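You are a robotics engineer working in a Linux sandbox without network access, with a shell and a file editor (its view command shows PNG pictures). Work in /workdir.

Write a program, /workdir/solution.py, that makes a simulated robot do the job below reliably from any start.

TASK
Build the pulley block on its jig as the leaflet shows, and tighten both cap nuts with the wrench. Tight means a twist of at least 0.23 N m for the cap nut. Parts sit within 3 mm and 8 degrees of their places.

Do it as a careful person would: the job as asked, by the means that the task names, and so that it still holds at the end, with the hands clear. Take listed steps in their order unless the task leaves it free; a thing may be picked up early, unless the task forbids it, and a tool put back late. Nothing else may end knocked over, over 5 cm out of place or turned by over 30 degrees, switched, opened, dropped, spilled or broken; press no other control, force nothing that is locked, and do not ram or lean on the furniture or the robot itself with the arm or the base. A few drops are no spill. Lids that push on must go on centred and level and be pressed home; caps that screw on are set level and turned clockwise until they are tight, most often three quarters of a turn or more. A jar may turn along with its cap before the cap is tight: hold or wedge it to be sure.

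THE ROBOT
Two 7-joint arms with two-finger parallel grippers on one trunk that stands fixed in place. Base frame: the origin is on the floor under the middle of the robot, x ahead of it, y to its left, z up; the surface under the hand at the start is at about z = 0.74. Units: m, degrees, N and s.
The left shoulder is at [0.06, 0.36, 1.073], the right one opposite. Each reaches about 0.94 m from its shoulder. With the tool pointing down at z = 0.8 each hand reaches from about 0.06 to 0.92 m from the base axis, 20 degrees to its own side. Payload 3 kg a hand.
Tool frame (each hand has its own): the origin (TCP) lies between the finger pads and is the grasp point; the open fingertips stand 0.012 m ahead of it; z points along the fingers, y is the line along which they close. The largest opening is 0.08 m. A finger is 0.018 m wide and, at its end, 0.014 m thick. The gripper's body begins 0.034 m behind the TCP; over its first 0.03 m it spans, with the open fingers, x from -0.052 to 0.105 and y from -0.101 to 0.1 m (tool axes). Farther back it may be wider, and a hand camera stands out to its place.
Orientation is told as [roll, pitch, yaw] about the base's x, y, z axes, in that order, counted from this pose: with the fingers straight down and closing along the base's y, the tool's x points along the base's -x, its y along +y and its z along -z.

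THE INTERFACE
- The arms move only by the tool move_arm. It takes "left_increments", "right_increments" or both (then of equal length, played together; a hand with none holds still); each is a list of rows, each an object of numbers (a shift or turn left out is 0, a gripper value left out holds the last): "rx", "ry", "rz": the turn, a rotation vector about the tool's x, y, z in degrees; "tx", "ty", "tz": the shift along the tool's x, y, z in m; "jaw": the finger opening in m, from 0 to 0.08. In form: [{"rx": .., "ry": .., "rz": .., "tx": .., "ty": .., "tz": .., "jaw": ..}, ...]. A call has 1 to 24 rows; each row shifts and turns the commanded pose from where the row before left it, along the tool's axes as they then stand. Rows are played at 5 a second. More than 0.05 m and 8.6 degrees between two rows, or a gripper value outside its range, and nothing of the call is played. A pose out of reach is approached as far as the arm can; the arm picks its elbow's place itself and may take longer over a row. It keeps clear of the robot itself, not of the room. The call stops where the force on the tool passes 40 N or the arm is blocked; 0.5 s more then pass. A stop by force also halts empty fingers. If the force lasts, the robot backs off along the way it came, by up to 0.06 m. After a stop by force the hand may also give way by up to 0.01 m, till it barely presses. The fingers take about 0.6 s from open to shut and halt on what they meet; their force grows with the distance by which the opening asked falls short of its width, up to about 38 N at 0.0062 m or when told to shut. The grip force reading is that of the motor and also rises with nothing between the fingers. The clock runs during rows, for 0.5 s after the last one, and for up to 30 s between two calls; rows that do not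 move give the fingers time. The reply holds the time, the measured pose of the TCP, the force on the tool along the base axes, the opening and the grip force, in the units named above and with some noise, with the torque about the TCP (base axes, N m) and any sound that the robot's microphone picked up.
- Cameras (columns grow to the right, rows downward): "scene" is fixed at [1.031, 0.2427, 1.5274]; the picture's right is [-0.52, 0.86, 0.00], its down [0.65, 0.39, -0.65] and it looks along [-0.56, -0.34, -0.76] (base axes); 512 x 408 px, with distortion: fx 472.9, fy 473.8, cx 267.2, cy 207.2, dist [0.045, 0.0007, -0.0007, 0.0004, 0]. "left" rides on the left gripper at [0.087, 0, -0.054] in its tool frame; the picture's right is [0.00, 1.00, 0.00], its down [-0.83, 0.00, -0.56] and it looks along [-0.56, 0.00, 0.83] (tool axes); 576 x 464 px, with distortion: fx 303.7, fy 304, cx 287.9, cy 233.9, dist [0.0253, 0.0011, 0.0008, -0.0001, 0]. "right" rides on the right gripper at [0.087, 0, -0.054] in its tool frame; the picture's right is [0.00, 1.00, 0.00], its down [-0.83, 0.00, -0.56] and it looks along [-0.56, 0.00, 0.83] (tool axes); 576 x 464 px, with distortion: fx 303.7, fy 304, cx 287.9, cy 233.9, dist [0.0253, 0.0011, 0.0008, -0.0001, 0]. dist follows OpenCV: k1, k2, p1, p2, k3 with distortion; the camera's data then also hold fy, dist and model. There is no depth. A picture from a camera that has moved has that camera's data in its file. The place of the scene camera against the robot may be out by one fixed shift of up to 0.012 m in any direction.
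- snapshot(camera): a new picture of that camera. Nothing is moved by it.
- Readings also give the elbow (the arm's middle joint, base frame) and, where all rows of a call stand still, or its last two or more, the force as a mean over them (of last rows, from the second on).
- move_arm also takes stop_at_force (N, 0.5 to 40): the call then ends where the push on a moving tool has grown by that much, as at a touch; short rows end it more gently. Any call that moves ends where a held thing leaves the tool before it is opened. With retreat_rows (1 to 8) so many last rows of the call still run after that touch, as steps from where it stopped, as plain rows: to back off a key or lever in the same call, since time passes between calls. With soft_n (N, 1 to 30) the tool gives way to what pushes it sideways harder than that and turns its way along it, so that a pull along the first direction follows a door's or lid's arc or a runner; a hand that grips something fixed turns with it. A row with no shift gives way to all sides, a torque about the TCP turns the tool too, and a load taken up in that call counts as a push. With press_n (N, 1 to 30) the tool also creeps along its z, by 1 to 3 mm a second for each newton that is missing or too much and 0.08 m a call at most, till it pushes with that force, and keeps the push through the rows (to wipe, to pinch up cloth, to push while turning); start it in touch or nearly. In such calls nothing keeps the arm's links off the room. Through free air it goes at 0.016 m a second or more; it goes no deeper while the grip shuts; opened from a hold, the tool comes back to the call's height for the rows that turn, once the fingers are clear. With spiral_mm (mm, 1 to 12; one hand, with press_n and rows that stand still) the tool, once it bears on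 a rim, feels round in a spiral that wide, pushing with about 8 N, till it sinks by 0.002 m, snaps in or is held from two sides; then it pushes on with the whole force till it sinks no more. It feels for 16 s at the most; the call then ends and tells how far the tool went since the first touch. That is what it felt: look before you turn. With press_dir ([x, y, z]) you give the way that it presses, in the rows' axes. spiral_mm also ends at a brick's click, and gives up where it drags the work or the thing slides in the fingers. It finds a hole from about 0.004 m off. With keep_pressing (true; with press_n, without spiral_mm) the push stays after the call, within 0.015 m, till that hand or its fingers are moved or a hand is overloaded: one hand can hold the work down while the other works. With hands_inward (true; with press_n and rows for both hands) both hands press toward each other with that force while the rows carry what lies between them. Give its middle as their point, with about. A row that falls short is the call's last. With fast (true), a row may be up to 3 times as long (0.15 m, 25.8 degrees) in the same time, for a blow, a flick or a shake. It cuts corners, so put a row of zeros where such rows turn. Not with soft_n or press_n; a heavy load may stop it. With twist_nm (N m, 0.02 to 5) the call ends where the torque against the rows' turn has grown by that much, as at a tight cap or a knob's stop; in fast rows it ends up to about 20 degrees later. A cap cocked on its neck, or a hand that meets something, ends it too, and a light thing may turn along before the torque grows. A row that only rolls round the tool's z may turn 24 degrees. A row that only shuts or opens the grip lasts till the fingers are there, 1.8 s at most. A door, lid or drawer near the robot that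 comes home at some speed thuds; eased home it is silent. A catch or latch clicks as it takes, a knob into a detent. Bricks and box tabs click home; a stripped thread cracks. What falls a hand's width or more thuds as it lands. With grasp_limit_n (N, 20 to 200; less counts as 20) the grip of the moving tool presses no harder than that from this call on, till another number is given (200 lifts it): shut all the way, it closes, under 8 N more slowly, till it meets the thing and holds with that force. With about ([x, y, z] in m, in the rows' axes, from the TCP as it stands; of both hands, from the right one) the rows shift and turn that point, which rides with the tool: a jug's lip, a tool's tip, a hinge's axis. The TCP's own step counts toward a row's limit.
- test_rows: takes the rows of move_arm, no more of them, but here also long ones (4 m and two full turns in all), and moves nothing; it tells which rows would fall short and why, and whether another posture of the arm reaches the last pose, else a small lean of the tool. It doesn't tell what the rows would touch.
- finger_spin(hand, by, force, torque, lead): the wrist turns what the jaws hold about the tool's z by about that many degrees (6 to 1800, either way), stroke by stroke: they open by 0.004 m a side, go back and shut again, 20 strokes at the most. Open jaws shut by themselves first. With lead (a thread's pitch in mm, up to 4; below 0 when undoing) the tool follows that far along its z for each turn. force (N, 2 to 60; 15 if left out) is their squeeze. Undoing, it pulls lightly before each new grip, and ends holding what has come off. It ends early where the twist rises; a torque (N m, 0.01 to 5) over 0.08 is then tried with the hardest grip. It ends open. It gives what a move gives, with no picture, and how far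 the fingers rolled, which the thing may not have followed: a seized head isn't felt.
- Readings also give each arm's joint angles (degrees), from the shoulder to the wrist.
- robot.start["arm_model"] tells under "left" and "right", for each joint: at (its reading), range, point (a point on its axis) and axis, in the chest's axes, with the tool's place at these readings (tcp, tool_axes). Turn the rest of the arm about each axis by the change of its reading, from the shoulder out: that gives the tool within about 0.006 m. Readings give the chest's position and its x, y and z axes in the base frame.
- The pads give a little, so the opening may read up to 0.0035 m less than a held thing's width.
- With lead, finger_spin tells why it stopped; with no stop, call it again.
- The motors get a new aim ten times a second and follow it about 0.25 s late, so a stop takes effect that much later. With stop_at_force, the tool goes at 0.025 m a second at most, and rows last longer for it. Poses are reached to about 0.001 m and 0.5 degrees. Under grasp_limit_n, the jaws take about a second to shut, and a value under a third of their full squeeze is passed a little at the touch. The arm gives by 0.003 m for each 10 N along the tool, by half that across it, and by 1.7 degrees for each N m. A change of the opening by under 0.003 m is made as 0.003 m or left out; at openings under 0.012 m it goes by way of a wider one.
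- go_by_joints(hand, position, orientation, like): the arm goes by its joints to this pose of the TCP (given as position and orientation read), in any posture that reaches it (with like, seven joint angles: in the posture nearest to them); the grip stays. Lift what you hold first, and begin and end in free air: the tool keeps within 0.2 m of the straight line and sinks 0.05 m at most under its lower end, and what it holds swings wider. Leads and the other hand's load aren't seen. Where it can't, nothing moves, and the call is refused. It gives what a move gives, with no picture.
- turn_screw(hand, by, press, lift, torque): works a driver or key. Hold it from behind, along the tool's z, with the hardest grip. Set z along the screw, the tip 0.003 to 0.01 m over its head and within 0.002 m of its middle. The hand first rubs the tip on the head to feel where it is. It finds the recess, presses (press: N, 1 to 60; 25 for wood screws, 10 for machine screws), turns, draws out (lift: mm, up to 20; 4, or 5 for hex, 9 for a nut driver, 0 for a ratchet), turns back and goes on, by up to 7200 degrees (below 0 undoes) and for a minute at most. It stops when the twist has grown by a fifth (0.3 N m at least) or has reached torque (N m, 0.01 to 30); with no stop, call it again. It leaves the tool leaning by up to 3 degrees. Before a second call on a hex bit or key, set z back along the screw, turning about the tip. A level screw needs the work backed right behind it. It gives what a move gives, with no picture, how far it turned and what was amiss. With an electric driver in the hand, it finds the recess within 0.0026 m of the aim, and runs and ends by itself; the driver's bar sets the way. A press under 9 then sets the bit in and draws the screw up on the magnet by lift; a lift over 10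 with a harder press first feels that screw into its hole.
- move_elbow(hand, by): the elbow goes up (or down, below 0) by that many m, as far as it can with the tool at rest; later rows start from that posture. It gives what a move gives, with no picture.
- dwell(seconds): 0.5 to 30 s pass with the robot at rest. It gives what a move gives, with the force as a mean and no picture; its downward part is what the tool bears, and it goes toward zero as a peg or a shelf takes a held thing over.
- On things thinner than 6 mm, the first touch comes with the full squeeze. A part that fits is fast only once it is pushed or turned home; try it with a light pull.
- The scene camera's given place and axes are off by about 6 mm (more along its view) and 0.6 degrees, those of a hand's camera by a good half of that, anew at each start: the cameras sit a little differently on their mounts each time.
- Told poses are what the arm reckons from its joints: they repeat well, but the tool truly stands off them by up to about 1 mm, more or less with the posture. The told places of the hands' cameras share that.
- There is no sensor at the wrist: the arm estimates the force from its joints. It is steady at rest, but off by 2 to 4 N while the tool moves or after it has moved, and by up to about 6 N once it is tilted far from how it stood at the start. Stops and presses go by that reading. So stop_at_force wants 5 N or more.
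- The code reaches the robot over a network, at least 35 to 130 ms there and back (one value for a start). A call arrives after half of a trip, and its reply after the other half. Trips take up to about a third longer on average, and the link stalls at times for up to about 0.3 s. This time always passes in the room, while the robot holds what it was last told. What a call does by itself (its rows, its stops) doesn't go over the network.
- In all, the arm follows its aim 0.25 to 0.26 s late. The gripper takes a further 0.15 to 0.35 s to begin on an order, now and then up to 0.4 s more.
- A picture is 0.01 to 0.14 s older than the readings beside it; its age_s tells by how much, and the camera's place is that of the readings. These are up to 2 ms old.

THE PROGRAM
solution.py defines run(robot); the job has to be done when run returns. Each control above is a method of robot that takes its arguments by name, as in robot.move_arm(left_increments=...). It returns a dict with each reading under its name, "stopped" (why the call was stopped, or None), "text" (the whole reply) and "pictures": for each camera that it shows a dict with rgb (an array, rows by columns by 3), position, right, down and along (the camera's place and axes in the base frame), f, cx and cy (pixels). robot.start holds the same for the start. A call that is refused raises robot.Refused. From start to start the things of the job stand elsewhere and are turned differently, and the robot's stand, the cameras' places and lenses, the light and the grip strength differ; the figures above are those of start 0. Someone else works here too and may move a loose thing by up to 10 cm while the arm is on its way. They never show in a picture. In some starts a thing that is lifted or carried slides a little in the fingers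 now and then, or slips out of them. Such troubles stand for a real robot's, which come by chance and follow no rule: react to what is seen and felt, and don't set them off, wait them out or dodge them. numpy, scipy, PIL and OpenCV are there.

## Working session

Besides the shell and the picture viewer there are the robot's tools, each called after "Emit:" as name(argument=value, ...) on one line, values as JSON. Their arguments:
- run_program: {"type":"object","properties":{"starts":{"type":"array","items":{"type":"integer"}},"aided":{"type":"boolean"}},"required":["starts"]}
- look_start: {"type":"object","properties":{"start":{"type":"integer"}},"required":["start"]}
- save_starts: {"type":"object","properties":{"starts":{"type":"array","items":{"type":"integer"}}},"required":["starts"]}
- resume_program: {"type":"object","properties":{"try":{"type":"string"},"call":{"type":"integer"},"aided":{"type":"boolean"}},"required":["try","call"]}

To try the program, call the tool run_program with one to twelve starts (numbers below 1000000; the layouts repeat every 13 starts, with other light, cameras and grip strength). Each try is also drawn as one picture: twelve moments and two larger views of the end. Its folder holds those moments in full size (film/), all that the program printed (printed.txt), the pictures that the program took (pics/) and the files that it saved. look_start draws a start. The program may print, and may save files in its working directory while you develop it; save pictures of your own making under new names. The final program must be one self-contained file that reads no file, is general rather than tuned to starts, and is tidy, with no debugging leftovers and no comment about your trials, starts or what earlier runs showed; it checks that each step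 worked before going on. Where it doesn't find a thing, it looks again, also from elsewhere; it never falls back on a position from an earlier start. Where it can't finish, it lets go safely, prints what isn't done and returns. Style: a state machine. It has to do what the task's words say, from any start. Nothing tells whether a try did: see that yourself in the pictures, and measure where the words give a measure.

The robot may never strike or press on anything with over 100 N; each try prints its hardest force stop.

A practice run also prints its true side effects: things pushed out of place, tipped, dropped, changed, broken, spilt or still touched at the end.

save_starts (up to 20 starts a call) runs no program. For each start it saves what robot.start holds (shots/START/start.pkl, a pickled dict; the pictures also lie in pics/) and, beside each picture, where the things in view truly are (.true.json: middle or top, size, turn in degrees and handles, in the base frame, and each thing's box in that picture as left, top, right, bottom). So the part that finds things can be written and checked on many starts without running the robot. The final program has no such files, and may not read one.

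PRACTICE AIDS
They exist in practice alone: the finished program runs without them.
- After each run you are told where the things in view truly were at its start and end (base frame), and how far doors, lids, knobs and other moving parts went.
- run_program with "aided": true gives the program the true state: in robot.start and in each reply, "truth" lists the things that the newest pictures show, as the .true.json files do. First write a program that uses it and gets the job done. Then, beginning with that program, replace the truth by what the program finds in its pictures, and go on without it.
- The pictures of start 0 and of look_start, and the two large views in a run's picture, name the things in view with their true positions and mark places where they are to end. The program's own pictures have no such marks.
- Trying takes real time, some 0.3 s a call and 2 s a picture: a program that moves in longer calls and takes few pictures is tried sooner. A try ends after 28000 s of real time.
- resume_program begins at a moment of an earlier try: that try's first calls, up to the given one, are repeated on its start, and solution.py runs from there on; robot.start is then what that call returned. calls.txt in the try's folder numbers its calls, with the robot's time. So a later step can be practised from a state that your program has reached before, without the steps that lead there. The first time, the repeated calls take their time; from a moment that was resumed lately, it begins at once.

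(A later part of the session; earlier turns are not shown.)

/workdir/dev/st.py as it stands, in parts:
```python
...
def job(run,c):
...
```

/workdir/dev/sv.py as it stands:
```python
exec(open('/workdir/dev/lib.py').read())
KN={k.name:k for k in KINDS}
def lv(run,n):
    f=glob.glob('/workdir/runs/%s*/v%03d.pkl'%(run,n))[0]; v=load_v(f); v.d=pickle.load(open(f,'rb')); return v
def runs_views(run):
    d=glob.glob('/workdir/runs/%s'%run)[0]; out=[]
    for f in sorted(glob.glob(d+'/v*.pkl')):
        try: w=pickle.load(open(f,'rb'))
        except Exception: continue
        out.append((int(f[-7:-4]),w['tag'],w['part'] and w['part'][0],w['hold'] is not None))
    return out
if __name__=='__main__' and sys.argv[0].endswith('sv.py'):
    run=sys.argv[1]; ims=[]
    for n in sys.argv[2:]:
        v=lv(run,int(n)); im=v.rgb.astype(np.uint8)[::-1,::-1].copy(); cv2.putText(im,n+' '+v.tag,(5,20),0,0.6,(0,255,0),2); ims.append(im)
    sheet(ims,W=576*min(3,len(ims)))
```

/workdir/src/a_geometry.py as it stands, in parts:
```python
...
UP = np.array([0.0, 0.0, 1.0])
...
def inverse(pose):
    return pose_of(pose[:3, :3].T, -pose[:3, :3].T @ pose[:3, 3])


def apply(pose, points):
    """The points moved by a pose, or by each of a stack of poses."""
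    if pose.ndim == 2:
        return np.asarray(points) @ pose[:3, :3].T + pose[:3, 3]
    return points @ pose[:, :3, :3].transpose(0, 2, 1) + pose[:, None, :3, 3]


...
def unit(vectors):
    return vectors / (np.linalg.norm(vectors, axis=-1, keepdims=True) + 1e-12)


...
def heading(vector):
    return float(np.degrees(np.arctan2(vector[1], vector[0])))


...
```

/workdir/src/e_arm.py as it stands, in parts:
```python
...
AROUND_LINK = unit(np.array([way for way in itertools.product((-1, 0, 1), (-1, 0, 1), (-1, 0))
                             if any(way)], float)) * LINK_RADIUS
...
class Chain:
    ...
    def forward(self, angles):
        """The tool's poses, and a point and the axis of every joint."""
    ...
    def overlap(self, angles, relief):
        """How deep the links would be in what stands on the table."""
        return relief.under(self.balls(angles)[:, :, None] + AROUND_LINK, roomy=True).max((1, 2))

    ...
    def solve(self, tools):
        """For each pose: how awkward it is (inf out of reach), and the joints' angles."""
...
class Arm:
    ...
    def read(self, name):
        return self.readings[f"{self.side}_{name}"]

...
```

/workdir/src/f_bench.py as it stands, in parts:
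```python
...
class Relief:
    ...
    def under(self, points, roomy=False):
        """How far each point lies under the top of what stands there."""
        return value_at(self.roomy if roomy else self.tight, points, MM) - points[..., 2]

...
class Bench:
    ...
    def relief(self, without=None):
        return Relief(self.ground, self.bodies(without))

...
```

View /workdir/runs/031_start28/film.png

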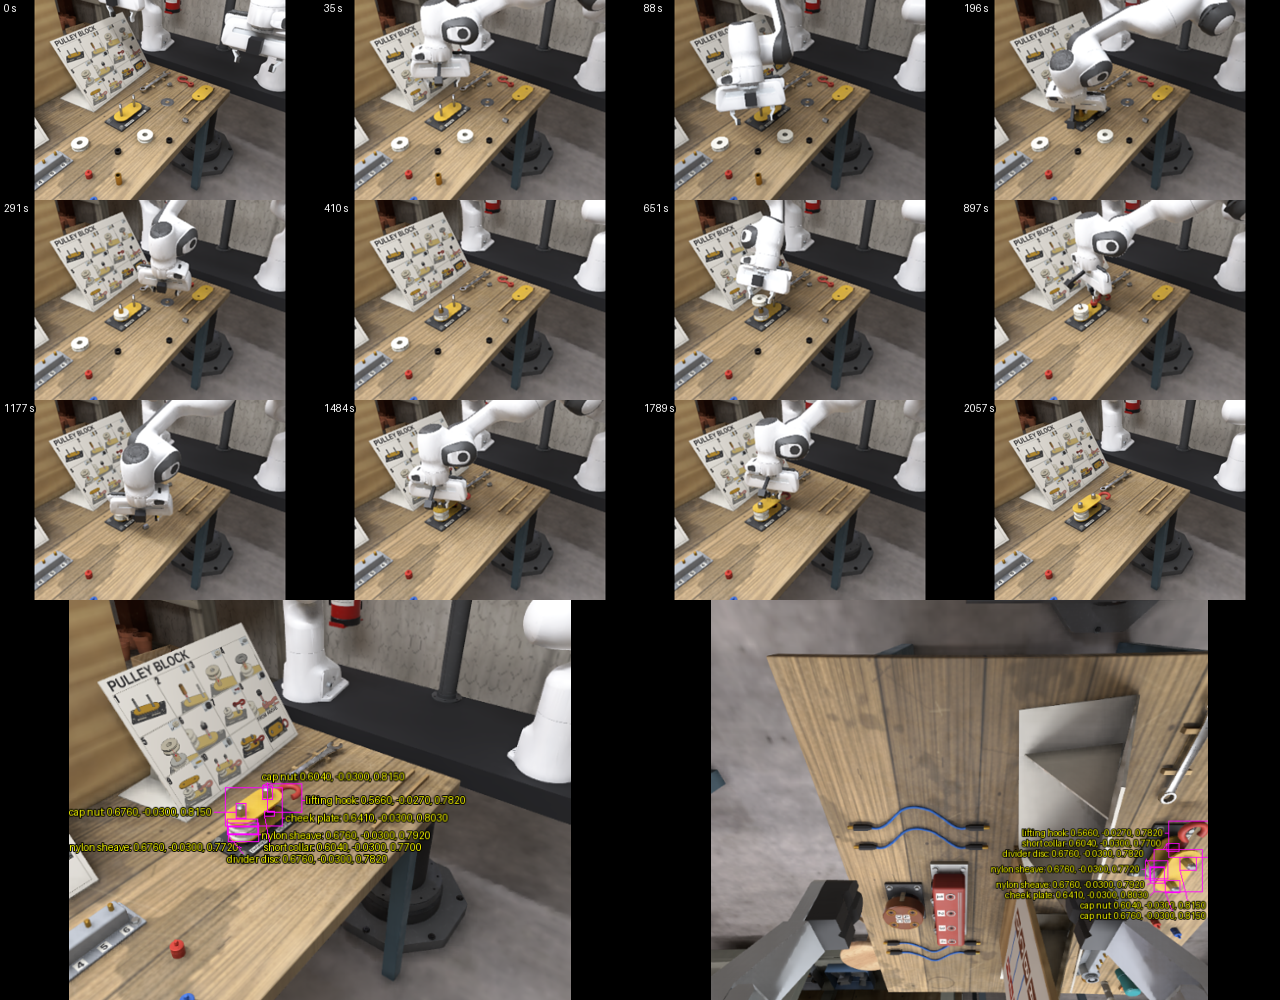

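```bash
cd /workdir && grep -E "^(155|156|182|183|203|224|225|226|235|236) " runs/031_start28/joints.txt | cut -c1-330; cat > /tmp/t1.py <<'EOF'
exec(open('/workdir/dev/st.py').read())
import re,ast
def joints(run):
    out={}
    for l in open(glob.glob('/workdir/runs/%s'%run)[0]+'/joints.txt'):
        n=int(l.split()[0]); ls=[ast.literal_eval(x) for x in re.findall(r'\[[^\]]*\]',l)]
        if len(ls)==8: out[n]={'left':ls[:4],'right':ls[4:]}
    return out
J=joints('031_start28'); j=job('031_start28',140); b=j.bench; R=b.relief(); arm=j.arms[1]
np.set_printoptions(precision=3,suppress=True,linewidth=200)
print('leaflet',b.leaflet[:3,3],heading(b.leaflet[:,0]))
for c in (155,156,182,203,224,226,235,236):
    a=np.array([J[c]['right'][2]],float)
    balls=arm.chain.balls(a)
    ov=R.under(balls[:,:,None]+AROUND_LINK,roomy=True).max(2)[0]
    tool=arm.chain.forward(a)[0]
    cost,an=arm.chain.solve(tool)
    ov2=R.under(arm.chain.balls(an)[:,:,None]+AROUND_LINK,roomy=True).max(2)[0]
    print(c,a[0],an[0].round(0)); print('  real',ov); print('  plan',ov2)
    if c in (156,182): print(apply(inverse(b.leaflet),balls[0])); print(apply(inverse(b.jig),balls[0]))
EOF
python /tmp/t1.py
```

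```text
155 move_arm [0.2723, 0.5014, 1.1494] [-0.2, 0.2, -0.4] [-20.1, -58.3, -9.3, 152.9, -7.9, 85.5, -24.8] [-0.1572, 0.2949, 1.3081] [0.8521, -0.0529, 0.7835] [-0.4, 30.0, -165.2] [6.4, 73.2, 23.6, 57.9, -46.4, 25.9, -149.3] [0.3789, -0.2912, 1.092]
156 move_arm [0.2724, 0.5014, 1.1493] [-0.2, 0.3, -0.4] [-20.1, -58.3, -9.3, 152.9, -7.8, 85.5, -24.8] [-0.1572, 0.2949, 1.3081] [0.8559, -0.0556, 0.7872] [-0.2, 30.8, -165.3] [6.5, 73.1, 23.2, 57.6, -46.6, 25.4, -149.1] [0.3789, -0.2912, 1.092]
182 move_arm [0.27, 0.5001, 1.1498] [0.0, -0.1, -0.2] [-11.9, -60.7, -14.7, 153.1, -12.8, 86.8, -18.6] [-0.1758, 0.332, 1.2971] [0.849, -0.055, 0.8519] [-0.1, -14.7, 39.5] [5.7, 75.0, 36.4, 41.3, -34.4, 56.9, -10.6] [0.3759, -0.279, 1.0911]
183 move_arm [0.27, 0.5001, 1.1497] [0.0, -0.1, -0.2] [-11.9, -60.7, -14.7, 153.1, -12.7, 86.8, -18.6] [-0.1758, 0.332, 1.2971] [0.8494, -0.0542, 0.8532] [-0.1, -14.7, 39.5] [6.0, 75.2, 36.3, 40.7, -34.3, 57.3, -10.7] [0.3758, -0.278, 1.0899]
203 move_arm [0.2702, 0.4999, 1.1498] [0.0, -0.1, -0.2] [-11.9, -60.7, -14.6, 153.1, -12.7, 86.8, -18.6] [-0.1758, 0.332, 1.2971] [0.8489, -0.0563, 0.8508] [-0.3, -14.4, 46.0] [7.1, 75.0, 33.2, 39.7, -29.2, 57.6, -19.2] [0.375, -0.275, 1.0881]
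224 move_arm [0.2699, 0.5003, 1.1497] [0.0, -0.1, -0.2] [-11.9, -60.7, -14.6, 153.1, -12.7, 86.8, -18.7] [-0.1758, 0.332, 1.2971] [0.8477, -0.0599, 0.8356] [-0.5, -15.3, 51.4] [5.8, 75.5, 33.5, 41.8, -28.4, 55.2, -25.4] [0.3771, -0.282, 1.0851]
226 move_arm [0.2702, 0.4999, 1.1498] [0.0, -0.1, -0.2] [-11.9, -60.7, -14.6, 153.1, -12.7, 86.8, -18.7] [-0.1758, 0.332, 1.2971] [0.8251, -0.0401, 0.8233] [0.2, 14.7, 156.1] [11.9, 74.8, 31.2, 42.3, -46.6, 61.7, -116.2] [0.368, -0.252, 1.0879]
235 move_arm [0.2701, 0.4999, 1.1498] [0.0, -0.1, -0.2] [-11.9, -60.7, -14.6, 153.1, -12.7, 86.8, -18.7] [-0.1758, 0.332, 1.2971] [0.8513, -0.0534, 0.7562] [-0.5, -30.1, 15.4] [11.3, 75.4, 15.6, 55.5, -37.0, 22.8, 27.0] [0.3749, -0.274, 1.0759]
236 move_arm [0.2701, 0.5, 1.1498] [0.0, -0.1, -0.2] [-11.9, -60.7, -14.6, 153.1, -12.7, 86.8, -18.7] [-0.1758, 0.332, 1.2971] [0.851, -0.0532, 0.756] [-0.5, -30.1, 15.4] [11.4, 75.4, 15.6, 55.6, -37.0, 22.8, 27.1] [0.3749, -0.274, 1.0759]
leaflet [ 0.564 -0.167  0.74 ] -173.93223194546627
155 [   6.4   73.2   23.6   57.9  -46.4   25.9 -149.3] [  21.   70.    0.   61.   -8.   20. -167.]
  real [-0.08  -0.057  0.015 -0.027 -0.12  -0.042 -0.041 -0.074 -0.117 -0.068 -0.041]
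  plan [-0.149 -0.089 -0.041 -0.11  -0.199 -0.171 -0.147 -0.17  -0.089 -0.052 -0.076]
156 [   6.5   73.1   23.2   57.6  -46.6   25.4 -149.1] [  21.   70.    0.   61.   -9.   19. -166.]
  real [-0.083 -0.058  0.014 -0.027 -0.12  -0.043 -0.04  -0.074 -0.117 -0.069 -0.039]
  plan [-0.148 -0.089 -0.041 -0.107 -0.199 -0.171 -0.147 -0.167 -0.09  -0.053 -0.074]
[[ 0.25   0.136  0.416]
 [ 0.325  0.137  0.393]
 [ 0.191  0.154  0.332]
 [ 0.198  0.104  0.352]
 [ 0.204  0.053  0.373]
 [ 0.088  0.096  0.368]
 [ 0.03   0.068  0.321]
 [-0.005  0.021  0.272]
 [-0.041 -0.037  0.215]
 [-0.1   -0.064  0.168]
 [-0.14  -0.009  0.186]]
[[ 0.31   0.299  0.416]
 [ 0.385  0.307  0.393]
 [ 0.25   0.31   0.332]
 [ 0.261  0.261  0.352]
 [ 0.273  0.211  0.373]
 [ 0.154  0.241  0.368]
 [ 0.098  0.208  0.321]
 [ 0.068  0.158  0.272]
 [ 0.039  0.096  0.215]
 [-0.017  0.063  0.168]
 [-0.062  0.113  0.186]]
182 [  5.7  75.   36.4  41.3 -34.4  56.9 -10.6] [ 20.  70.   0.  43.   6.  53. -22.]
  real [-0.067 -0.047  0.013 -0.03  -0.14  -0.064 -0.082 -0.155 -0.24  -0.195 -0.193]
  plan [-0.143 -0.084 -0.039 -0.101 -0.193 -0.19  -0.191 -0.246 -0.204 -0.179 -0.197]
[[ 0.247  0.14   0.407]
 [ 0.324  0.14   0.386]
 [ 0.191  0.136  0.319]
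 [ 0.199  0.092  0.351]
 [ 0.207  0.047  0.382]
 [ 0.096  0.1    0.389]
 [ 0.026  0.069  0.364]
 [-0.022  0.015  0.343]
 [-0.076 -0.053  0.319]
 [-0.145 -0.084  0.294]
 [-0.173 -0.02   0.291]]
[[ 0.307  0.302  0.407]
 [ 0.383  0.31   0.386]
 [ 0.251  0.292  0.319]
 [ 0.264  0.249  0.351]
 [ 0.277  0.206  0.382]
 [ 0.16   0.246  0.389]
 [ 0.095  0.208  0.364]
 [ 0.052  0.149  0.343]
 [ 0.006  0.076  0.319]
 [-0.06   0.038  0.294]
 [-0.094  0.099  0.291]]
203 [  7.1  75.   33.2  39.7 -29.2  57.6 -19.2] [ 20.  71.   0.  41.   7.  55. -29.]
  real [-0.078 -0.057  0.01  -0.035 -0.142 -0.064 -0.089 -0.161 -0.232 -0.19  -0.193]
  plan [-0.138 -0.08  -0.033 -0.092 -0.185 -0.183 -0.185 -0.238 -0.205 -0.202 -0.213]
224 [  5.8  75.5  33.5  41.8 -28.4  55.2 -25.4] [ 20.  71.   0.  43.   9.  53. -37.]
  real [-0.065 -0.045  0.023 -0.022 -0.129 -0.058 -0.069 -0.138 -0.229 -0.174 -0.162]
  plan [-0.133 -0.077 -0.032 -0.087 -0.179 -0.173 -0.169 -0.221 -0.194 -0.188 -0.167]
226 [  11.9   74.8   31.2   42.3  -46.6   61.7 -116.2] [  25.   71.    0.   45.  -13.   56. -125.]
  real [-0.082 -0.061  0.005 -0.077 -0.184 -0.124 -0.153 -0.216 -0.187 -0.104 -0.148]
  plan [-0.175 -0.106 -0.05  -0.139 -0.226 -0.237 -0.243 -0.263 -0.135 -0.137 -0.164]
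235 [ 11.3  75.4  15.6  55.5 -37.   22.8  27. ] [ 21.  74.   0.  58. -10.  19.  14.]
  real [-0.079 -0.059  0.017 -0.023 -0.128 -0.062 -0.053 -0.079 -0.111 -0.041 -0.021]
  plan [-0.132 -0.078 -0.018 -0.087 -0.179 -0.15  -0.122 -0.143 -0.062 -0.044 -0.047]
236 [ 11.4  75.4  15.6  55.6 -37.   22.8  27.1] [ 21.  74.   0.  58. -10.  19.  14.]
  real [-0.079 -0.059  0.015 -0.026 -0.129 -0.062 -0.053 -0.08  -0.111 -0.04  -0.024]
  plan [-0.135 -0.078 -0.018 -0.087 -0.179 -0.15  -0.124 -0.144 -0.061 -0.044 -0.05 ]
```

```bash
cd /workdir && cat > dev/jn.py <<'EOF'
exec(open('/workdir/dev/st.py').read())
import re,ast
def joints(run):
    out={}
    for l in open(glob.glob('/workdir/runs/%s'%run)[0]+'/joints.txt'):
        n=int(l.split()[0]); ls=[ast.literal_eval(x) for x in re.findall(r'\[[^\]]*\]',l)]
        if len(ls)==8: out[n]={'left':ls[:4],'right':ls[4:],'k':l.split()[1]}
    return out
np.set_printoptions(precision=3,suppress=True,linewidth=200)
EOF
cat > /tmp/t1.py <<'EOF'
exec(open('/workdir/dev/jn.py').read())
for d in sorted(glob.glob('/workdir/runs/029*')+glob.glob('/workdir/runs/031*')):
    run=d.split('/')[-1]; J=joints(run); c=sorted(glob.glob(d+'/c*.pkl'))[1]; j=job(run,int(c[-8:-4])); R=j.bench.relief()
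    for arm in j.arms:
        ns=[n for n in J if np.linalg.norm(np.array(J[n][arm.side][0])-arm.home[:3,3])>0.02]
        A=np.array([J[n][arm.side][2] for n in ns],float)
        T,P,X=arm.chain.forward(A); cost,an=arm.chain.solve(T)
        lat=np.linalg.norm(P[:,3]-arm.chain.forward(an)[1][:,3],axis=1)
        ov=R.under(arm.chain.balls(A)[:,:,None]+AROUND_LINK,roomy=True).max(2); ov2=arm.chain.overlap(an,R)
        k=ov.max(1).argmax()
        print(run,arm.side,len(ns),'j3',np.percentile(A[:,2],[0,5,50,95,100]).round(0),'lat',np.percentile(lat,[50,95,100]),'max real ov %.3f ball %d call %d (plan %.3f)'%(ov.max(),ov[k].argmax(),ns[k],ov2[k]),'n>-0.01',(ov.max(1)>-0.01).sum(),'elbow calls',sum(J[n]['k']=='move_elbow' for n in ns))
J=joints('031_start28')
for n in range(138,184): print(n,J[n]['k'],J[n]['right'][0],J[n]['right'][1],J[n]['right'][2]) if n in J else 0
EOF
python /tmp/t1.py
```

```text
029_start14 left 43 j3 [-19. -10.  23.  39.  61.] lat [0.058 0.105 0.253] max real ov -0.105 ball 9 call 439 (plan -0.097) n>-0.01 0 elbow calls 1
029_start14 right 352 j3 [-22. -10.  17.  37.  55.] lat [0.037 0.085 0.15 ] max real ov 0.046 ball 6 call 396 (plan -0.109) n>-0.01 5 elbow calls 3
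029_start16 left 311 j3 [-12.  -5. 120. 159. 164.] lat [0.072 0.153 0.197] max real ov -0.068 ball 9 call 59 (plan -0.136) n>-0.01 0 elbow calls 23
029_start16 right 68 j3 [-3.  2. 21. 44. 56.] lat [0.035 0.113 0.158] max real ov -0.037 ball 2 call 461 (plan -0.058) n>-0.01 0 elbow calls 1
029_start21 left 82 j3 [-28. -17.  24.  36.  65.] lat [0.044 0.132 0.282] max real ov -0.095 ball 10 call 432 (plan -0.182) n>-0.01 0 elbow calls 1
029_start21 right 337 j3 [-29. -23.   2.  36.  50.] lat [0.03  0.081 0.122] max real ov -0.050 ball 2 call 365 (plan -0.117) n>-0.01 0 elbow calls 2
029_start23 left 661 j3 [-24. -12.  11.  36.  58.] lat [0.024 0.102 0.196] max real ov -0.042 ball 9 call 430 (plan -0.025) n>-0.01 0 elbow calls 4
029_start23 right 13 j3 [-29. -24. -16.  -0.   5.] lat [0.008 0.089 0.154] max real ov -0.099 ball 2 call 30 (plan -0.084) n>-0.01 0 elbow calls 0
031_start28 left 297 j3 [-21. -13.  17.  38.  66.] lat [0.043 0.115 0.163] max real ov -0.108 ball 9 call 59 (plan -0.095) n>-0.01 0 elbow calls 6
031_start28 right 163 j3 [-10.   3.  33. 151. 163.] lat [0.054 0.168 0.218] max real ov 0.023 ball 2 call 224 (plan -0.032) n>-0.01 27 elbow calls 9
031_start30 left 52 j3 [-48. -24.  10.  35.  46.] lat [0.036 0.112 0.155] max real ov -0.035 ball 9 call 431 (plan -0.099) n>-0.01 0 elbow calls 3
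031_start30 right 378 j3 [-26. -14.  16.  28.  36.] lat [0.037 0.068 0.144] max real ov -0.095 ball 10 call 356 (plan -0.171) n>-0.01 0 elbow calls 1
031_start31 left 28 j3 [-4. -4. 11. 35. 42.] lat [0.018 0.072 0.108] max real ov -0.135 ball 9 call 190 (plan -0.134) n>-0.01 0 elbow calls 1
031_start31 right 333 j3 [-33. -26.   8.  35.  57.] lat [0.033 0.09  0.206] max real ov -0.014 ball 2 call 201 (plan -0.175) n>-0.01 0 elbow calls 3
031_start39 left 34 j3 [  5.  10. 135. 156. 163.] lat [0.096 0.142 0.152] max real ov -0.123 ball 9 call 440 (plan -0.132) n>-0.01 0 elbow calls 3
031_start39 right 360 j3 [-30. -14.  11.  36.  56.] lat [0.031 0.089 0.197] max real ov -0.026 ball 10 call 310 (plan -0.131) n>-0.01 0 elbow calls 4
139 move_arm [0.2738, -0.5005, 1.1493] [-0.1, 0.1, 0.6] [-7.6, -60.7, -17.3, 152.6, -15.1, 87.2, -16.0]
141 move_arm [0.2739, -0.5005, 1.1493] [-0.1, 0.1, 0.6] [-7.6, -60.7, -17.3, 152.6, -15.1, 87.2, -16.0]
142 move_arm [0.2738, -0.5006, 1.1493] [-0.1, 0.1, 0.6] [-7.6, -60.7, -17.3, 152.6, -15.1, 87.2, -16.0]
143 move_arm [0.7513, -0.1256, 0.924] [-0.1, -12.7, -7.8] [15.0, 35.7, 5.4, 92.4, -13.5, 41.5, 36.2]
144 move_arm [0.8457, -0.0522, 0.8335] [0.0, -15.0, -9.1] [21.4, 73.0, 3.2, 39.5, -13.1, 55.1, 37.5]
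146 move_arm [0.8472, -0.0604, 0.8319] [-0.1, -15.1, 50.9] [11.0, 73.1, 19.8, 42.2, -12.7, 53.6, -29.5]
148 move_arm [0.8254, -0.0399, 0.8261] [-0.4, 14.8, 156.2] [15.4, 71.8, 20.7, 44.5, -35.4, 58.2, -118.7]
150 move_arm [0.8516, -0.053, 0.7838] [0.4, 29.8, -164.8] [6.7, 73.0, 23.4, 57.8, -46.6, 26.5, -149.2]
152 move_arm [0.8526, -0.0526, 0.7838] [0.2, 30.2, -164.9] [6.7, 73.1, 23.2, 57.8, -46.7, 25.9, -149.0]
153 move_arm [0.8513, -0.0527, 0.7838] [-0.4, 30.0, -165.2] [6.4, 72.9, 23.6, 58.3, -46.5, 25.8, -149.1]
154 move_arm [0.8515, -0.053, 0.7839] [0.4, 29.8, -164.8] [6.7, 72.9, 23.3, 58.0, -46.6, 26.4, -149.1]
155 move_arm [0.8521, -0.0529, 0.7835] [-0.4, 30.0, -165.2] [6.4, 73.2, 23.6, 57.9, -46.4, 25.9, -149.3]
156 move_arm [0.8559, -0.0556, 0.7872] [-0.2, 30.8, -165.3] [6.5, 73.1, 23.2, 57.6, -46.6, 25.4, -149.1]
157 move_arm [0.8557, -0.0557, 0.7876] [-0.2, 30.8, -165.3] [6.5, 73.0, 23.2, 57.7, -46.5, 25.5, -149.1]
158 move_arm [0.8558, -0.0556, 0.8269] [-0.2, 30.8, -165.3] [5.2, 67.8, 24.4, 61.8, -46.0, 27.1, -149.1]
159 move_arm [0.2775, -0.0064, 0.9269] [0.3, 15.1, 133.2] [29.4, -6.9, 33.3, 148.7, -15.2, 43.4, -59.1]
161 move_arm [0.4587, -0.0074, 0.9273] [-0.2, 14.8, 115.9] [21.1, 12.4, 24.2, 125.9, -25.1, 50.4, -53.4]
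163 move_arm [0.639, -0.0068, 0.9269] [0.0, 15.2, 106.1] [20.7, 35.4, 17.3, 90.0, -27.2, 63.8, -56.7]
165 move_arm [0.8164, -0.0093, 0.9271] [-0.3, 15.0, 159.3] [17.7, 64.6, 21.8, 43.1, -33.3, 66.3, -122.1]
167 move_arm [0.3314, -0.4465, 1.1268] [-0.9, -1.6, 17.9] [-25.4, -53.3, 5.8, 154.8, 5.1, 76.6, -40.8]
168 move_arm [0.2718, -0.5014, 1.1522] [-0.2, 0.0, 0.4] [-34.5, -57.8, 0.6, 153.0, 0.4, 84.7, -34.6]
169 move_arm [0.2719, -0.5015, 1.1521] [-0.2, 0.0, 0.4] [-34.5, -57.8, 0.6, 153.0, 0.4, 84.7, -34.6]
170 move_arm [0.2719, -0.5014, 1.1522] [-0.2, 0.0, 0.4] [-34.5, -57.8, 0.6, 153.0, 0.4, 84.7, -34.6]
172 move_arm [0.2719, -0.5014, 1.1522] [-0.2, 0.0, 0.4] [-34.5, -57.8, 0.6, 153.0, 0.4, 84.7, -34.6]
174 move_arm [0.2719, -0.5014, 1.1522] [-0.2, 0.0, 0.4] [-34.5, -57.8, 0.6, 153.0, 0.4, 84.7, -34.6]
176 move_arm [0.2719, -0.5014, 1.1522] [-0.2, 0.0, 0.4] [-34.5, -57.8, 0.6, 153.0, 0.4, 84.7, -34.6]
178 move_arm [0.2719, -0.5014, 1.1522] [-0.2, 0.0, 0.4] [-34.5, -57.8, 0.6, 153.0, 0.4, 84.7, -34.6]
179 move_arm [0.7502, -0.126, 0.9233] [-0.2, -12.2, -7.5] [-7.7, 41.2, 33.6, 90.7, -37.2, 47.7, 48.5]
180 move_arm [0.844, -0.0521, 0.831] [0.0, -14.7, -9.0] [12.9, 75.8, 26.0, 38.2, -37.6, 58.7, 43.4]
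182 move_arm [0.849, -0.055, 0.8519] [-0.1, -14.7, 39.5] [5.7, 75.0, 36.4, 41.3, -34.4, 56.9, -10.6]
183 move_arm [0.8494, -0.0542, 0.8532] [-0.1, -14.7, 39.5] [6.0, 75.2, 36.3, 40.7, -34.3, 57.3, -10.7]
```

```bash
cd /workdir && cat > /tmp/t1.py <<'EOF'
exec(open('/workdir/dev/jn.py').read())
j=job('031_start28',140)
for a in j.arms: print(a.side,a.chain.range.tolist())
for run,side in (('029_start16','left'),('031_start28','right'),('031_start39','left')):
    J=joints(run); ns=sorted(J); print(run)
    first=next(i for i,n in enumerate(ns) if J[n][side][2][2]>75)
    last=None
    for n in ns[first-5:first+22]:
        if last is None or np.abs(np.array(J[n][side][2])-last).max()>3 or J[n]['k']=='move_elbow': print(n,J[n]['k'],*J[n][side])
        last=np.array(J[n][side][2])
print()
for run in ('029_start23','031_start28','031_start31'):
    J=joints(run); ns=sorted(J)
    for i,n in enumerate(ns):
        if J[n]['k']=='move_elbow':
            for side in ('left','right'):
                if np.abs(np.array(J[n][side][2])-J[ns[i-1]][side][2]).max()>1: print(run,n,J[ns[i-1]][side][2],'->',J[n][side][2], np.round((np.array(J[n][side][0])-J[ns[i-1]][side][0])*1e3,1))
EOF
python /tmp/t1.py
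```

```text
left [[-164.0, 164.0], [-99.0, 99.0], [-164.0, 164.0], [6.0, 174.0], [-164.0, 164.0], [-33.0, 179.0], [-209.0, 119.0]]
right [[-164.0, 164.0], [-99.0, 99.0], [-164.0, 164.0], [6.0, 174.0], [-164.0, 164.0], [-33.0, 179.0], [-209.0, 119.0]]
029_start16
36 move_arm [0.2716, 0.5004, 1.1511] [0.1, 0.0, 0.1] [-53.1, -59.8, 13.2, 152.8, 11.4, 86.4, -47.1] [-0.065, 0.1622, 1.3011]
44 move_arm [0.6067, -0.0206, 0.8373] [0.2, 14.7, 36.5] [-106.7, -58.0, 125.1, 90.2, 62.4, 72.4, 36.1] [0.2091, 0.0992, 1.1999]
46 move_elbow [0.6104, -0.0268, 0.8125] [0.1, 15.2, 36.9] [-127.2, -47.8, 154.6, 90.0, 39.8, 57.9, 45.7] [0.2602, 0.155, 1.23]
48 move_arm [0.5918, -0.0622, 0.82] [0.1, 0.2, -67.3] [-109.9, -49.7, 142.7, 94.1, 37.2, 49.4, -49.8] [0.2041, 0.1109, 1.227]
50 move_arm [0.5796, -0.0615, 0.8202] [0.1, -0.1, -113.0] [-109.4, -47.5, 143.8, 97.2, 36.3, 47.4, -95.0] [0.1978, 0.114, 1.2369]
52 move_arm [0.5859, -0.0472, 0.7751] [0.1, -0.2, -90.0] [-109.0, -53.9, 142.2, 96.1, 43.9, 45.6, -77.4] [0.2032, 0.0989, 1.2071]
53 move_elbow [0.5859, -0.0473, 0.7753] [0.2, -0.2, -90.1] [-120.6, -48.1, 156.2, 97.6, 27.8, 40.0, -68.9] [0.234, 0.1309, 1.2279]
59 move_arm [0.5857, -0.0474, 0.7534] [0.2, -0.2, -90.0] [-111.8, -55.1, 145.9, 95.2, 42.4, 43.1, -76.6] [0.214, 0.1, 1.198]
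63 move_arm [0.5193, 0.18, 0.7693] [0.0, 0.0, -90.0] [-114.9, -34.9, 142.7, 133.0, 50.0, 26.9, -103.6] [0.204, 0.1679, 1.2952]
65 move_arm [0.5202, 0.1782, 0.7704] [-0.1, -3.6, -89.6] [-118.1, -33.5, 145.2, 132.9, 53.9, 26.9, -107.9] [0.2099, 0.1789, 1.299]
69 move_arm [0.5191, 0.1781, 0.756] [-0.5, -3.2, -89.6] [-116.8, -36.7, 144.4, 131.5, 57.8, 27.8, -110.2] [0.2121, 0.1652, 1.286]
71 move_arm [0.5194, 0.1783, 0.7812] [-0.5, -3.2, -89.6] [-113.6, -33.3, 140.4, 133.3, 53.9, 29.5, -107.4] [0.1991, 0.1729, 1.3021]
031_start28
354 move_arm [0.271, -0.501, 1.1493] [0.0, 0.1, 0.2] [-44.9, -58.6, 7.6, 153.3, 6.5, 85.2, -41.6] [-0.093, -0.192, 1.308]
361 move_arm [0.3667, 0.1282, 0.8549] [0.2, 15.0, 0.6] [-68.5, -52.6, 114.6, 109.9, 62.7, 73.1, 16.6] [0.0299, -0.0801, 1.2381]
363 move_elbow [0.3682, 0.1364, 0.8525] [0.2, 15.0, 0.6] [-105.3, -30.0, 159.4, 111.7, 28.9, 52.5, 35.1] [0.1471, -0.1512, 1.3082]
365 move_arm [0.3401, 0.1616, 0.8498] [-0.1, 14.9, 90.1] [-82.5, -38.3, 142.4, 106.0, 18.5, 57.5, -38.6] [0.0779, -0.108, 1.2801]
367 move_arm [0.3139, 0.1349, 0.8509] [0.3, 14.8, -179.5] [-78.6, -25.1, 144.6, 130.3, 0.7, 23.6, -111.8] [0.0678, -0.16, 1.3309]
369 move_arm [0.3388, 0.1351, 0.8103] [-0.2, -1.0, 11.7] [-69.1, -42.8, 130.7, 119.7, 50.1, 40.6, 16.7] [0.0279, -0.1002, 1.269]
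370 move_arm [0.3398, 0.1352, 0.7785] [0.2, -0.2, 0.2] [-70.8, -47.4, 132.8, 117.7, 56.0, 40.5, 24.5] [0.028, -0.0849, 1.2461]
371 move_elbow [0.3406, 0.1349, 0.7782] [0.2, -0.3, 0.2] [-90.4, -36.9, 153.0, 120.2, 32.8, 29.9, 38.1] [0.0989, -0.1121, 1.282]
377 move_arm [0.3407, 0.1339, 0.7562] [0.0, 0.2, 0.1] [-83.8, -43.1, 146.7, 117.8, 44.9, 32.4, 30.4] [0.0761, -0.0911, 1.257]
381 move_arm [0.581, 0.0011, 0.8377] [-0.1, 0.4, 144.6] [-111.2, -40.1, 143.5, 106.9, 33.0, 43.8, -130.3] [0.1981, -0.1409, 1.2719]
382 move_arm [0.6395, -0.0315, 0.8315] [0.2, 0.2, 180.0] [-119.0, -45.5, 144.2, 98.3, 34.1, 47.4, -170.4] [0.234, -0.1451, 1.2471]
031_start39
418 finger_spin [0.2716, 0.5016, 1.1479] [-0.2, -0.2, -0.2] [-38.0, -58.0, 2.8, 153.6, 2.6, 84.3, -36.9] [-0.1141, 0.2191, 1.31]
425 move_arm [0.4008, -0.1658, 0.8876] [0.2, 14.4, 0.7] [-79.5, -48.0, 122.9, 98.8, 53.0, 72.9, 24.9] [0.08, 0.0869, 1.251]
426 move_arm [0.4061, -0.1892, 0.8789] [-0.1, 14.9, 0.7] [-82.7, -51.3, 125.0, 92.9, 54.3, 74.5, 26.5] [0.0919, 0.0769, 1.233]
427 move_elbow [0.4063, -0.1893, 0.8787] [0.1, 15.0, 0.8] [-100.5, -39.4, 150.4, 94.5, 34.2, 64.1, 35.9] [0.1469, 0.1161, 1.272]
429 move_arm [0.3847, -0.1786, 0.8803] [-0.1, 0.0, -89.4] [-85.1, -34.9, 140.9, 108.3, 29.5, 47.3, -49.1] [0.0922, 0.123, 1.2962]
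431 move_arm [0.3643, -0.1898, 0.8799] [-0.1, 15.2, -179.6] [-82.7, -31.4, 144.7, 115.2, 6.5, 32.6, -117.7] [0.0792, 0.134, 1.3078]
433 move_arm [0.3648, -0.1905, 0.7871] [0.1, 14.9, -179.8] [-88.0, -42.3, 151.2, 113.0, 12.2, 23.8, -120.0] [0.0899, 0.093, 1.258]
443 move_arm [0.6232, -0.0192, 0.821] [-2.5, 9.1, -42.1] [-112.0, -58.4, 133.4, 83.4, 43.6, 67.8, -30.3] [0.228, 0.1049, 1.1898]
444 move_arm [0.6699, 0.0129, 0.8096] [1.3, 13.9, -16.4] [-121.3, -67.0, 131.5, 68.4, 46.3, 78.5, -7.0] [0.2749, 0.1251, 1.1459]
446 move_arm [0.6697, 0.0129, 0.85] [1.3, 13.9, -16.5] [-120.2, -63.9, 129.5, 69.0, 45.2, 81.5, -7.0] [0.2688, 0.1269, 1.1651]
447 move_arm [0.4046, -0.1117, 0.927] [0.0, 15.1, -9.1] [-77.4, -38.4, 120.1, 106.6, 43.6, 73.0, 15.2] [0.0801, 0.121, 1.2948]
448 move_elbow [0.405, -0.1118, 0.9269] [0.1, 15.1, -9.1] [-106.8, -23.9, 155.9, 108.6, 21.7, 63.0, 28.6] [0.149, 0.1811, 1.3311]
450 move_arm [0.5836, -0.1106, 0.9272] [-0.2, 15.2, 2.9] [-114.3, -51.3, 138.9, 71.6, 40.4, 82.4, 24.9] [0.227, 0.122, 1.2221]
452 move_arm [0.7159, -0.1067, 0.922] [-0.1, -0.1, -4.0] [-133.8, -74.3, 138.2, 27.2, 40.2, 84.9, 24.4] [0.322, 0.1667, 1.099]
454 move_arm [0.8143, -0.0805, 0.8755] [0.2, -30.1, -13.0] [-126.8, -74.7, 135.4, 51.0, 43.0, 38.4, 6.6] [0.2979, 0.1381, 1.0998]

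029_start23 36 [14.0, -70.5, -29.2, 151.8, -27.6, 95.2, 0.7] -> [-22.5, -59.4, -7.7, 153.7, -6.5, 85.4, -25.8] [0.1 0.4 0. ]
029_start23 51 [-3.1, 55.2, 40.1, 84.5, -58.1, 55.5, -83.9] -> [14.0, 47.6, 16.1, 86.5, -35.9, 45.6, -93.0] [ 0.  -0.4  0.2]
029_start23 219 [-18.6, 49.5, 46.1, 111.8, -53.1, 43.1, -135.4] -> [6.7, 37.5, 19.2, 114.8, -22.3, 31.4, -153.6] [0.2 0.4 0. ]
029_start23 531 [-25.5, 67.1, 56.5, 96.4, -11.9, 27.9, -76.8] -> [8.0, 46.1, 16.1, 92.9, 53.2, 39.4, -114.2] [0.4 0.  0.4]
029_start23 1003 [-9.4, 64.8, 56.5, 96.4, -42.7, 64.7, -120.1] -> [20.0, 45.0, 20.0, 98.9, -1.8, 54.1, -143.5] [-0.3 -0.5 -0.2]
031_start28 14 [0.8, 50.4, 44.7, 86.6, -39.3, 59.5, -84.8] -> [20.4, 41.5, 18.1, 88.2, -15.1, 52.7, -97.0] [-0.1 -0.6 -0.2]
031_start28 65 [-5.0, 76.7, 65.2, 60.0, -42.6, 81.8, -105.6] -> [14.4, 58.9, 21.9, 62.0, 0.8, 73.9, -122.2] [ 0.3 -0.2  0.6]
031_start28 252 [-7.5, 51.1, 47.0, 89.3, -42.2, 58.5, -81.4] -> [14.2, 40.6, 18.0, 91.2, -15.1, 50.6, -95.7] [-0.3  0.7  0.2]
031_start28 274 [1.2, 47.5, 40.3, 96.7, -38.0, 51.0, -77.2] -> [19.3, 40.2, 18.5, 98.1, -16.8, 44.9, -89.4] [ 0.4 -1.  -0.3]
031_start28 294 [5.5, 31.1, 55.8, 130.2, -40.8, 54.5, 3.0] -> [30.6, 20.3, 30.5, 131.9, -23.4, 47.1, -9.0] [ 0.   0.2 -0.3]
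031_start28 344 [-7.5, 54.5, 52.4, 96.2, -51.5, 56.4, -130.9] -> [21.5, 39.3, 15.9, 99.1, -15.3, 43.5, -150.0] [ 0.  -0.5 -0.1]
031_start28 363 [-69.4, -53.4, 115.3, 108.4, 63.2, 73.1, 17.1] -> [-105.3, -30.0, 159.4, 111.7, 28.9, 52.5, 35.1] [0.1 0.1 0.1]
031_start28 371 [-70.8, -47.4, 132.8, 117.7, 56.0, 40.5, 24.5] -> [-90.4, -36.9, 153.0, 120.2, 32.8, 29.9, 38.1] [ 0.8 -0.3 -0.3]
031_start28 394 [-101.7, -53.6, 118.2, 95.6, 52.2, 63.7, -28.4] -> [-135.3, -33.4, 162.8, 98.7, 12.0, 49.5, -6.6] [ 0.2 -0.3  0.3]
031_start28 400 [-111.8, -67.4, 134.8, 63.0, 55.1, 78.5, 33.5] -> [-120.9, -61.1, 152.8, 64.3, 38.2, 72.0, 38.5] [ 0.3 -0.1  0.2]
031_start28 407 [-102.9, -56.2, 141.9, 93.7, 87.1, 45.6, -103.5] -> [-111.9, -51.6, 154.0, 94.0, 78.1, 38.2, -102.4] [ 0.2 -0.2  0.1]
031_start28 422 [-113.3, -68.3, 112.8, 73.3, 69.0, 89.6, 28.1] -> [-137.9, -47.1, 159.6, 76.6, 28.7, 70.3, 41.6] [ 0.  -0.1  0.2]
031_start28 435 [-105.3, -47.2, 128.4, 90.4, 23.6, 62.5, -85.8] -> [-131.2, -35.1, 162.8, 91.2, -5.1, 59.5, -69.4] [ 0.1 -0.2 -0.3]
031_start28 441 [-70.4, -65.4, 23.7, 152.6, 21.5, 90.6, -59.7] -> [-47.5, -59.5, 9.4, 153.6, 8.1, 85.4, -43.3] [-0.1 -0.3 -0.2]
031_start28 493 [-12.4, 57.6, 46.7, 97.9, 15.8, 23.8, -90.8] -> [10.9, 46.2, 19.0, 94.3, 55.0, 35.2, -112.4] [0.2 0.3 0.8]
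031_start28 544 [-15.9, 50.7, 50.4, 113.7, 25.6, 14.3, -97.6] -> [15.5, 36.9, 16.3, 108.6, 68.5, 32.2, -122.3] [ 0.7  0.1 -0.2]
031_start31 60 [5.6, 64.7, 43.7, 81.1, -50.5, 54.5, -71.9] -> [23.8, 54.7, 17.9, 83.6, -21.1, 44.9, -85.1] [-0.1  0.   0.8]
031_start31 173 [-1.6, 58.5, 41.7, 80.6, -60.5, 57.1, -84.4] -> [17.1, 49.9, 14.4, 82.8, -34.5, 45.9, -94.4] [-0.1 -1.3  0.6]
031_start31 202 [-7.4, 71.8, 44.2, 59.5, -42.3, 50.4, -16.9] -> [4.4, 64.2, 21.2, 61.5, -14.3, 44.6, -27.5] [0.1 0.  0.3]
031_start31 335 [-39.4, 59.9, 56.9, 109.1, -3.9, 29.6, -87.9] -> [-6.9, 39.4, 21.6, 105.7, 50.1, 41.3, -120.9] [0.  0.5 0.1]
```

```bash
cd /workdir && cat > /tmp/t1.py <<'EOF'
exec(open('/workdir/dev/jn.py').read())
j=job('031_start28',140); print(j.arms[0].chain.points)
def swivel(ch,A):
    T,P,X=ch.forward(A); s=P[:,0]; ax=unit(P[:,5]-s); e=P[:,3]-s; e=unit(e-ax*np.sum(e*ax,1,keepdims=True)); up=unit(UP-ax*ax[:,2:]); 
    return np.degrees(np.arctan2(np.sum(np.cross(up,e)*ax,1),np.sum(up*e,1)))
allsw=[]
for d in sorted(glob.glob('/workdir/runs/029*')+glob.glob('/workdir/runs/031*')):
    run=d.split('/')[-1]; J=joints(run); c=sorted(glob.glob(d+'/c*.pkl'))[1]; j=job(run,int(c[-8:-4])); R=j.bench.relief()
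    for arm in j.arms:
        ns=[n for n in J if np.linalg.norm(np.array(J[n][arm.side][0])-arm.home[:3,3])>0.02]
        A=np.array([J[n][arm.side][2] for n in ns],float)
        T,P,X=arm.chain.forward(A); cost,an=arm.chain.solve(T); sw=swivel(arm.chain,A)*(1 if arm.side=='right' else -1)
        ov=R.under(arm.chain.balls(A)[:,:,None]+AROUND_LINK,roomy=True).max(2); ov2=arm.chain.overlap(an,R)
        print(run,arm.side,'outward swivel',np.percentile(sw,[0,5,25,50,75,95,100]).round(0))
        last=-9
        for k in np.flatnonzero(ov.max(1)>-0.03):
            if ns[k]-last>3: print('    ',ns[k],J[ns[k]][arm.side][:3],'sw %.0f real %.3f ball %d plan %.3f'%(sw[k],ov[k].max(),ov[k].argmax(),ov2[k]))
            last=ns[k]
EOF
python /tmp/t1.py
```

```text
[[0.06  0.36  1.073]
 [0.06  0.36  1.073]
 [0.04  0.362 1.388]
 [0.121 0.35  1.394]
 [0.477 0.3   1.235]
 [0.477 0.3   1.235]
 [0.564 0.288 1.128]]
029_start14 left outward swivel [-14.  -8.   2.  16.  21.  28.  60.]
029_start14 right outward swivel [-14.  -7.  -1.   8.  13.  23.  42.]
     43 [[0.8583, -0.075, 0.8338], [0.0, -30.2, 50.6], [-6.6, 73.5, 42.3, 59.9, -32.4, 33.6, -26.1]] sw 41 real -0.003 ball 2 plan -0.147
     51 [[0.8735, -0.0538, 0.7693], [-0.1, 30.2, -165.0], [11.2, 81.1, 19.9, 43.5, -35.8, 29.1, -158.4]] sw 20 real -0.020 ball 9 plan -0.065
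     97 [[0.6815, -0.136, 0.7926], [0.5, -52.2, 134.8], [-13.0, 69.8, 35.5, 65.0, 8.0, 83.4, -127.0]] sw 34 real -0.003 ball 2 plan -0.071
     396 [[0.6813, -0.136, 0.8383], [-0.7, -52.5, 135.3], [-19.8, 68.4, 45.6, 69.1, 1.4, 83.7, -121.7]] sw 42 real 0.046 ball 6 plan -0.109
029_start16 left outward swivel [-56. -41. -22. -11.  11.  21.  35.]
029_start16 right outward swivel [-3. -0.  6. 10. 19. 24. 30.]
029_start21 left outward swivel [-21. -13.   5.  21.  25.  32.  71.]
029_start21 right outward swivel [-26. -15.  -6.   0.   9.  23.  33.]
029_start23 left outward swivel [-23. -10.  -0.   6.  16.  27. 160.]
029_start23 right outward swivel [-17. -16.  -9.  -3.  -1.  16.  33.]
031_start28 left outward swivel [-14.  -9.  -0.  10.  19.  35.  62.]
031_start28 right outward swivel [-68. -45. -22.   5.  18.  32.  35.]
     144 [[0.8457, -0.0522, 0.8335], [0.0, -15.0, -9.1], [21.4, 73.0, 3.2, 39.5, -13.1, 55.1, 37.5]] sw 3 real -0.018 ball 2 plan -0.022
     180 [[0.844, -0.0521, 0.831], [0.0, -14.7, -9.0], [12.9, 75.8, 26.0, 38.2, -37.6, 58.7, 43.4]] sw 25 real 0.010 ball 2 plan -0.022
     193 [[0.8287, 0.0942, 0.8756], [0.0, -30.0, 30.3], [19.9, 77.8, 29.5, 35.7, -35.9, 41.3, 10.3]] sw 29 real -0.025 ball 2 plan -0.087
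     201 [[0.8441, -0.0504, 0.8317], [0.0, -15.1, -8.7], [14.7, 74.5, 20.8, 39.4, -32.4, 57.0, 42.3]] sw 20 real 0.001 ball 2 plan -0.024
     222 [[0.8432, -0.0505, 0.8303], [-0.2, -14.7, -8.6], [15.2, 74.3, 19.3, 39.5, -30.7, 57.1, 41.9]] sw 19 real -0.001 ball 2 plan -0.023
031_start30 left outward swivel [-50. -23.   2.   6.  14.  29.  37.]
031_start30 right outward swivel [-23. -11.   3.  11.  16.  23.  32.]
031_start31 left outward swivel [-10.  -4.  -4.   7.  15.  31.  35.]
031_start31 right outward swivel [-24. -20.  -2.   4.  12.  23.  47.]
     201 [[0.8318, -0.102, 0.8223], [0.1, -14.7, 48.5], [-7.4, 71.8, 44.2, 59.5, -42.3, 50.4, -16.9]] sw 42 real -0.014 ball 2 plan -0.175
031_start39 left outward swivel [-58. -44. -37. -19. -13.  17.  27.]
031_start39 right outward swivel [-17.  -8.  -3.   4.  14.  24.  45.]
     310 [[0.6755, -0.1365, 0.8374], [0.3, -44.4, 90.0], [-38.2, 58.2, 55.5, 109.6, -0.2, 28.8, -90.3]] sw 45 real -0.026 ball 10 plan -0.131
```

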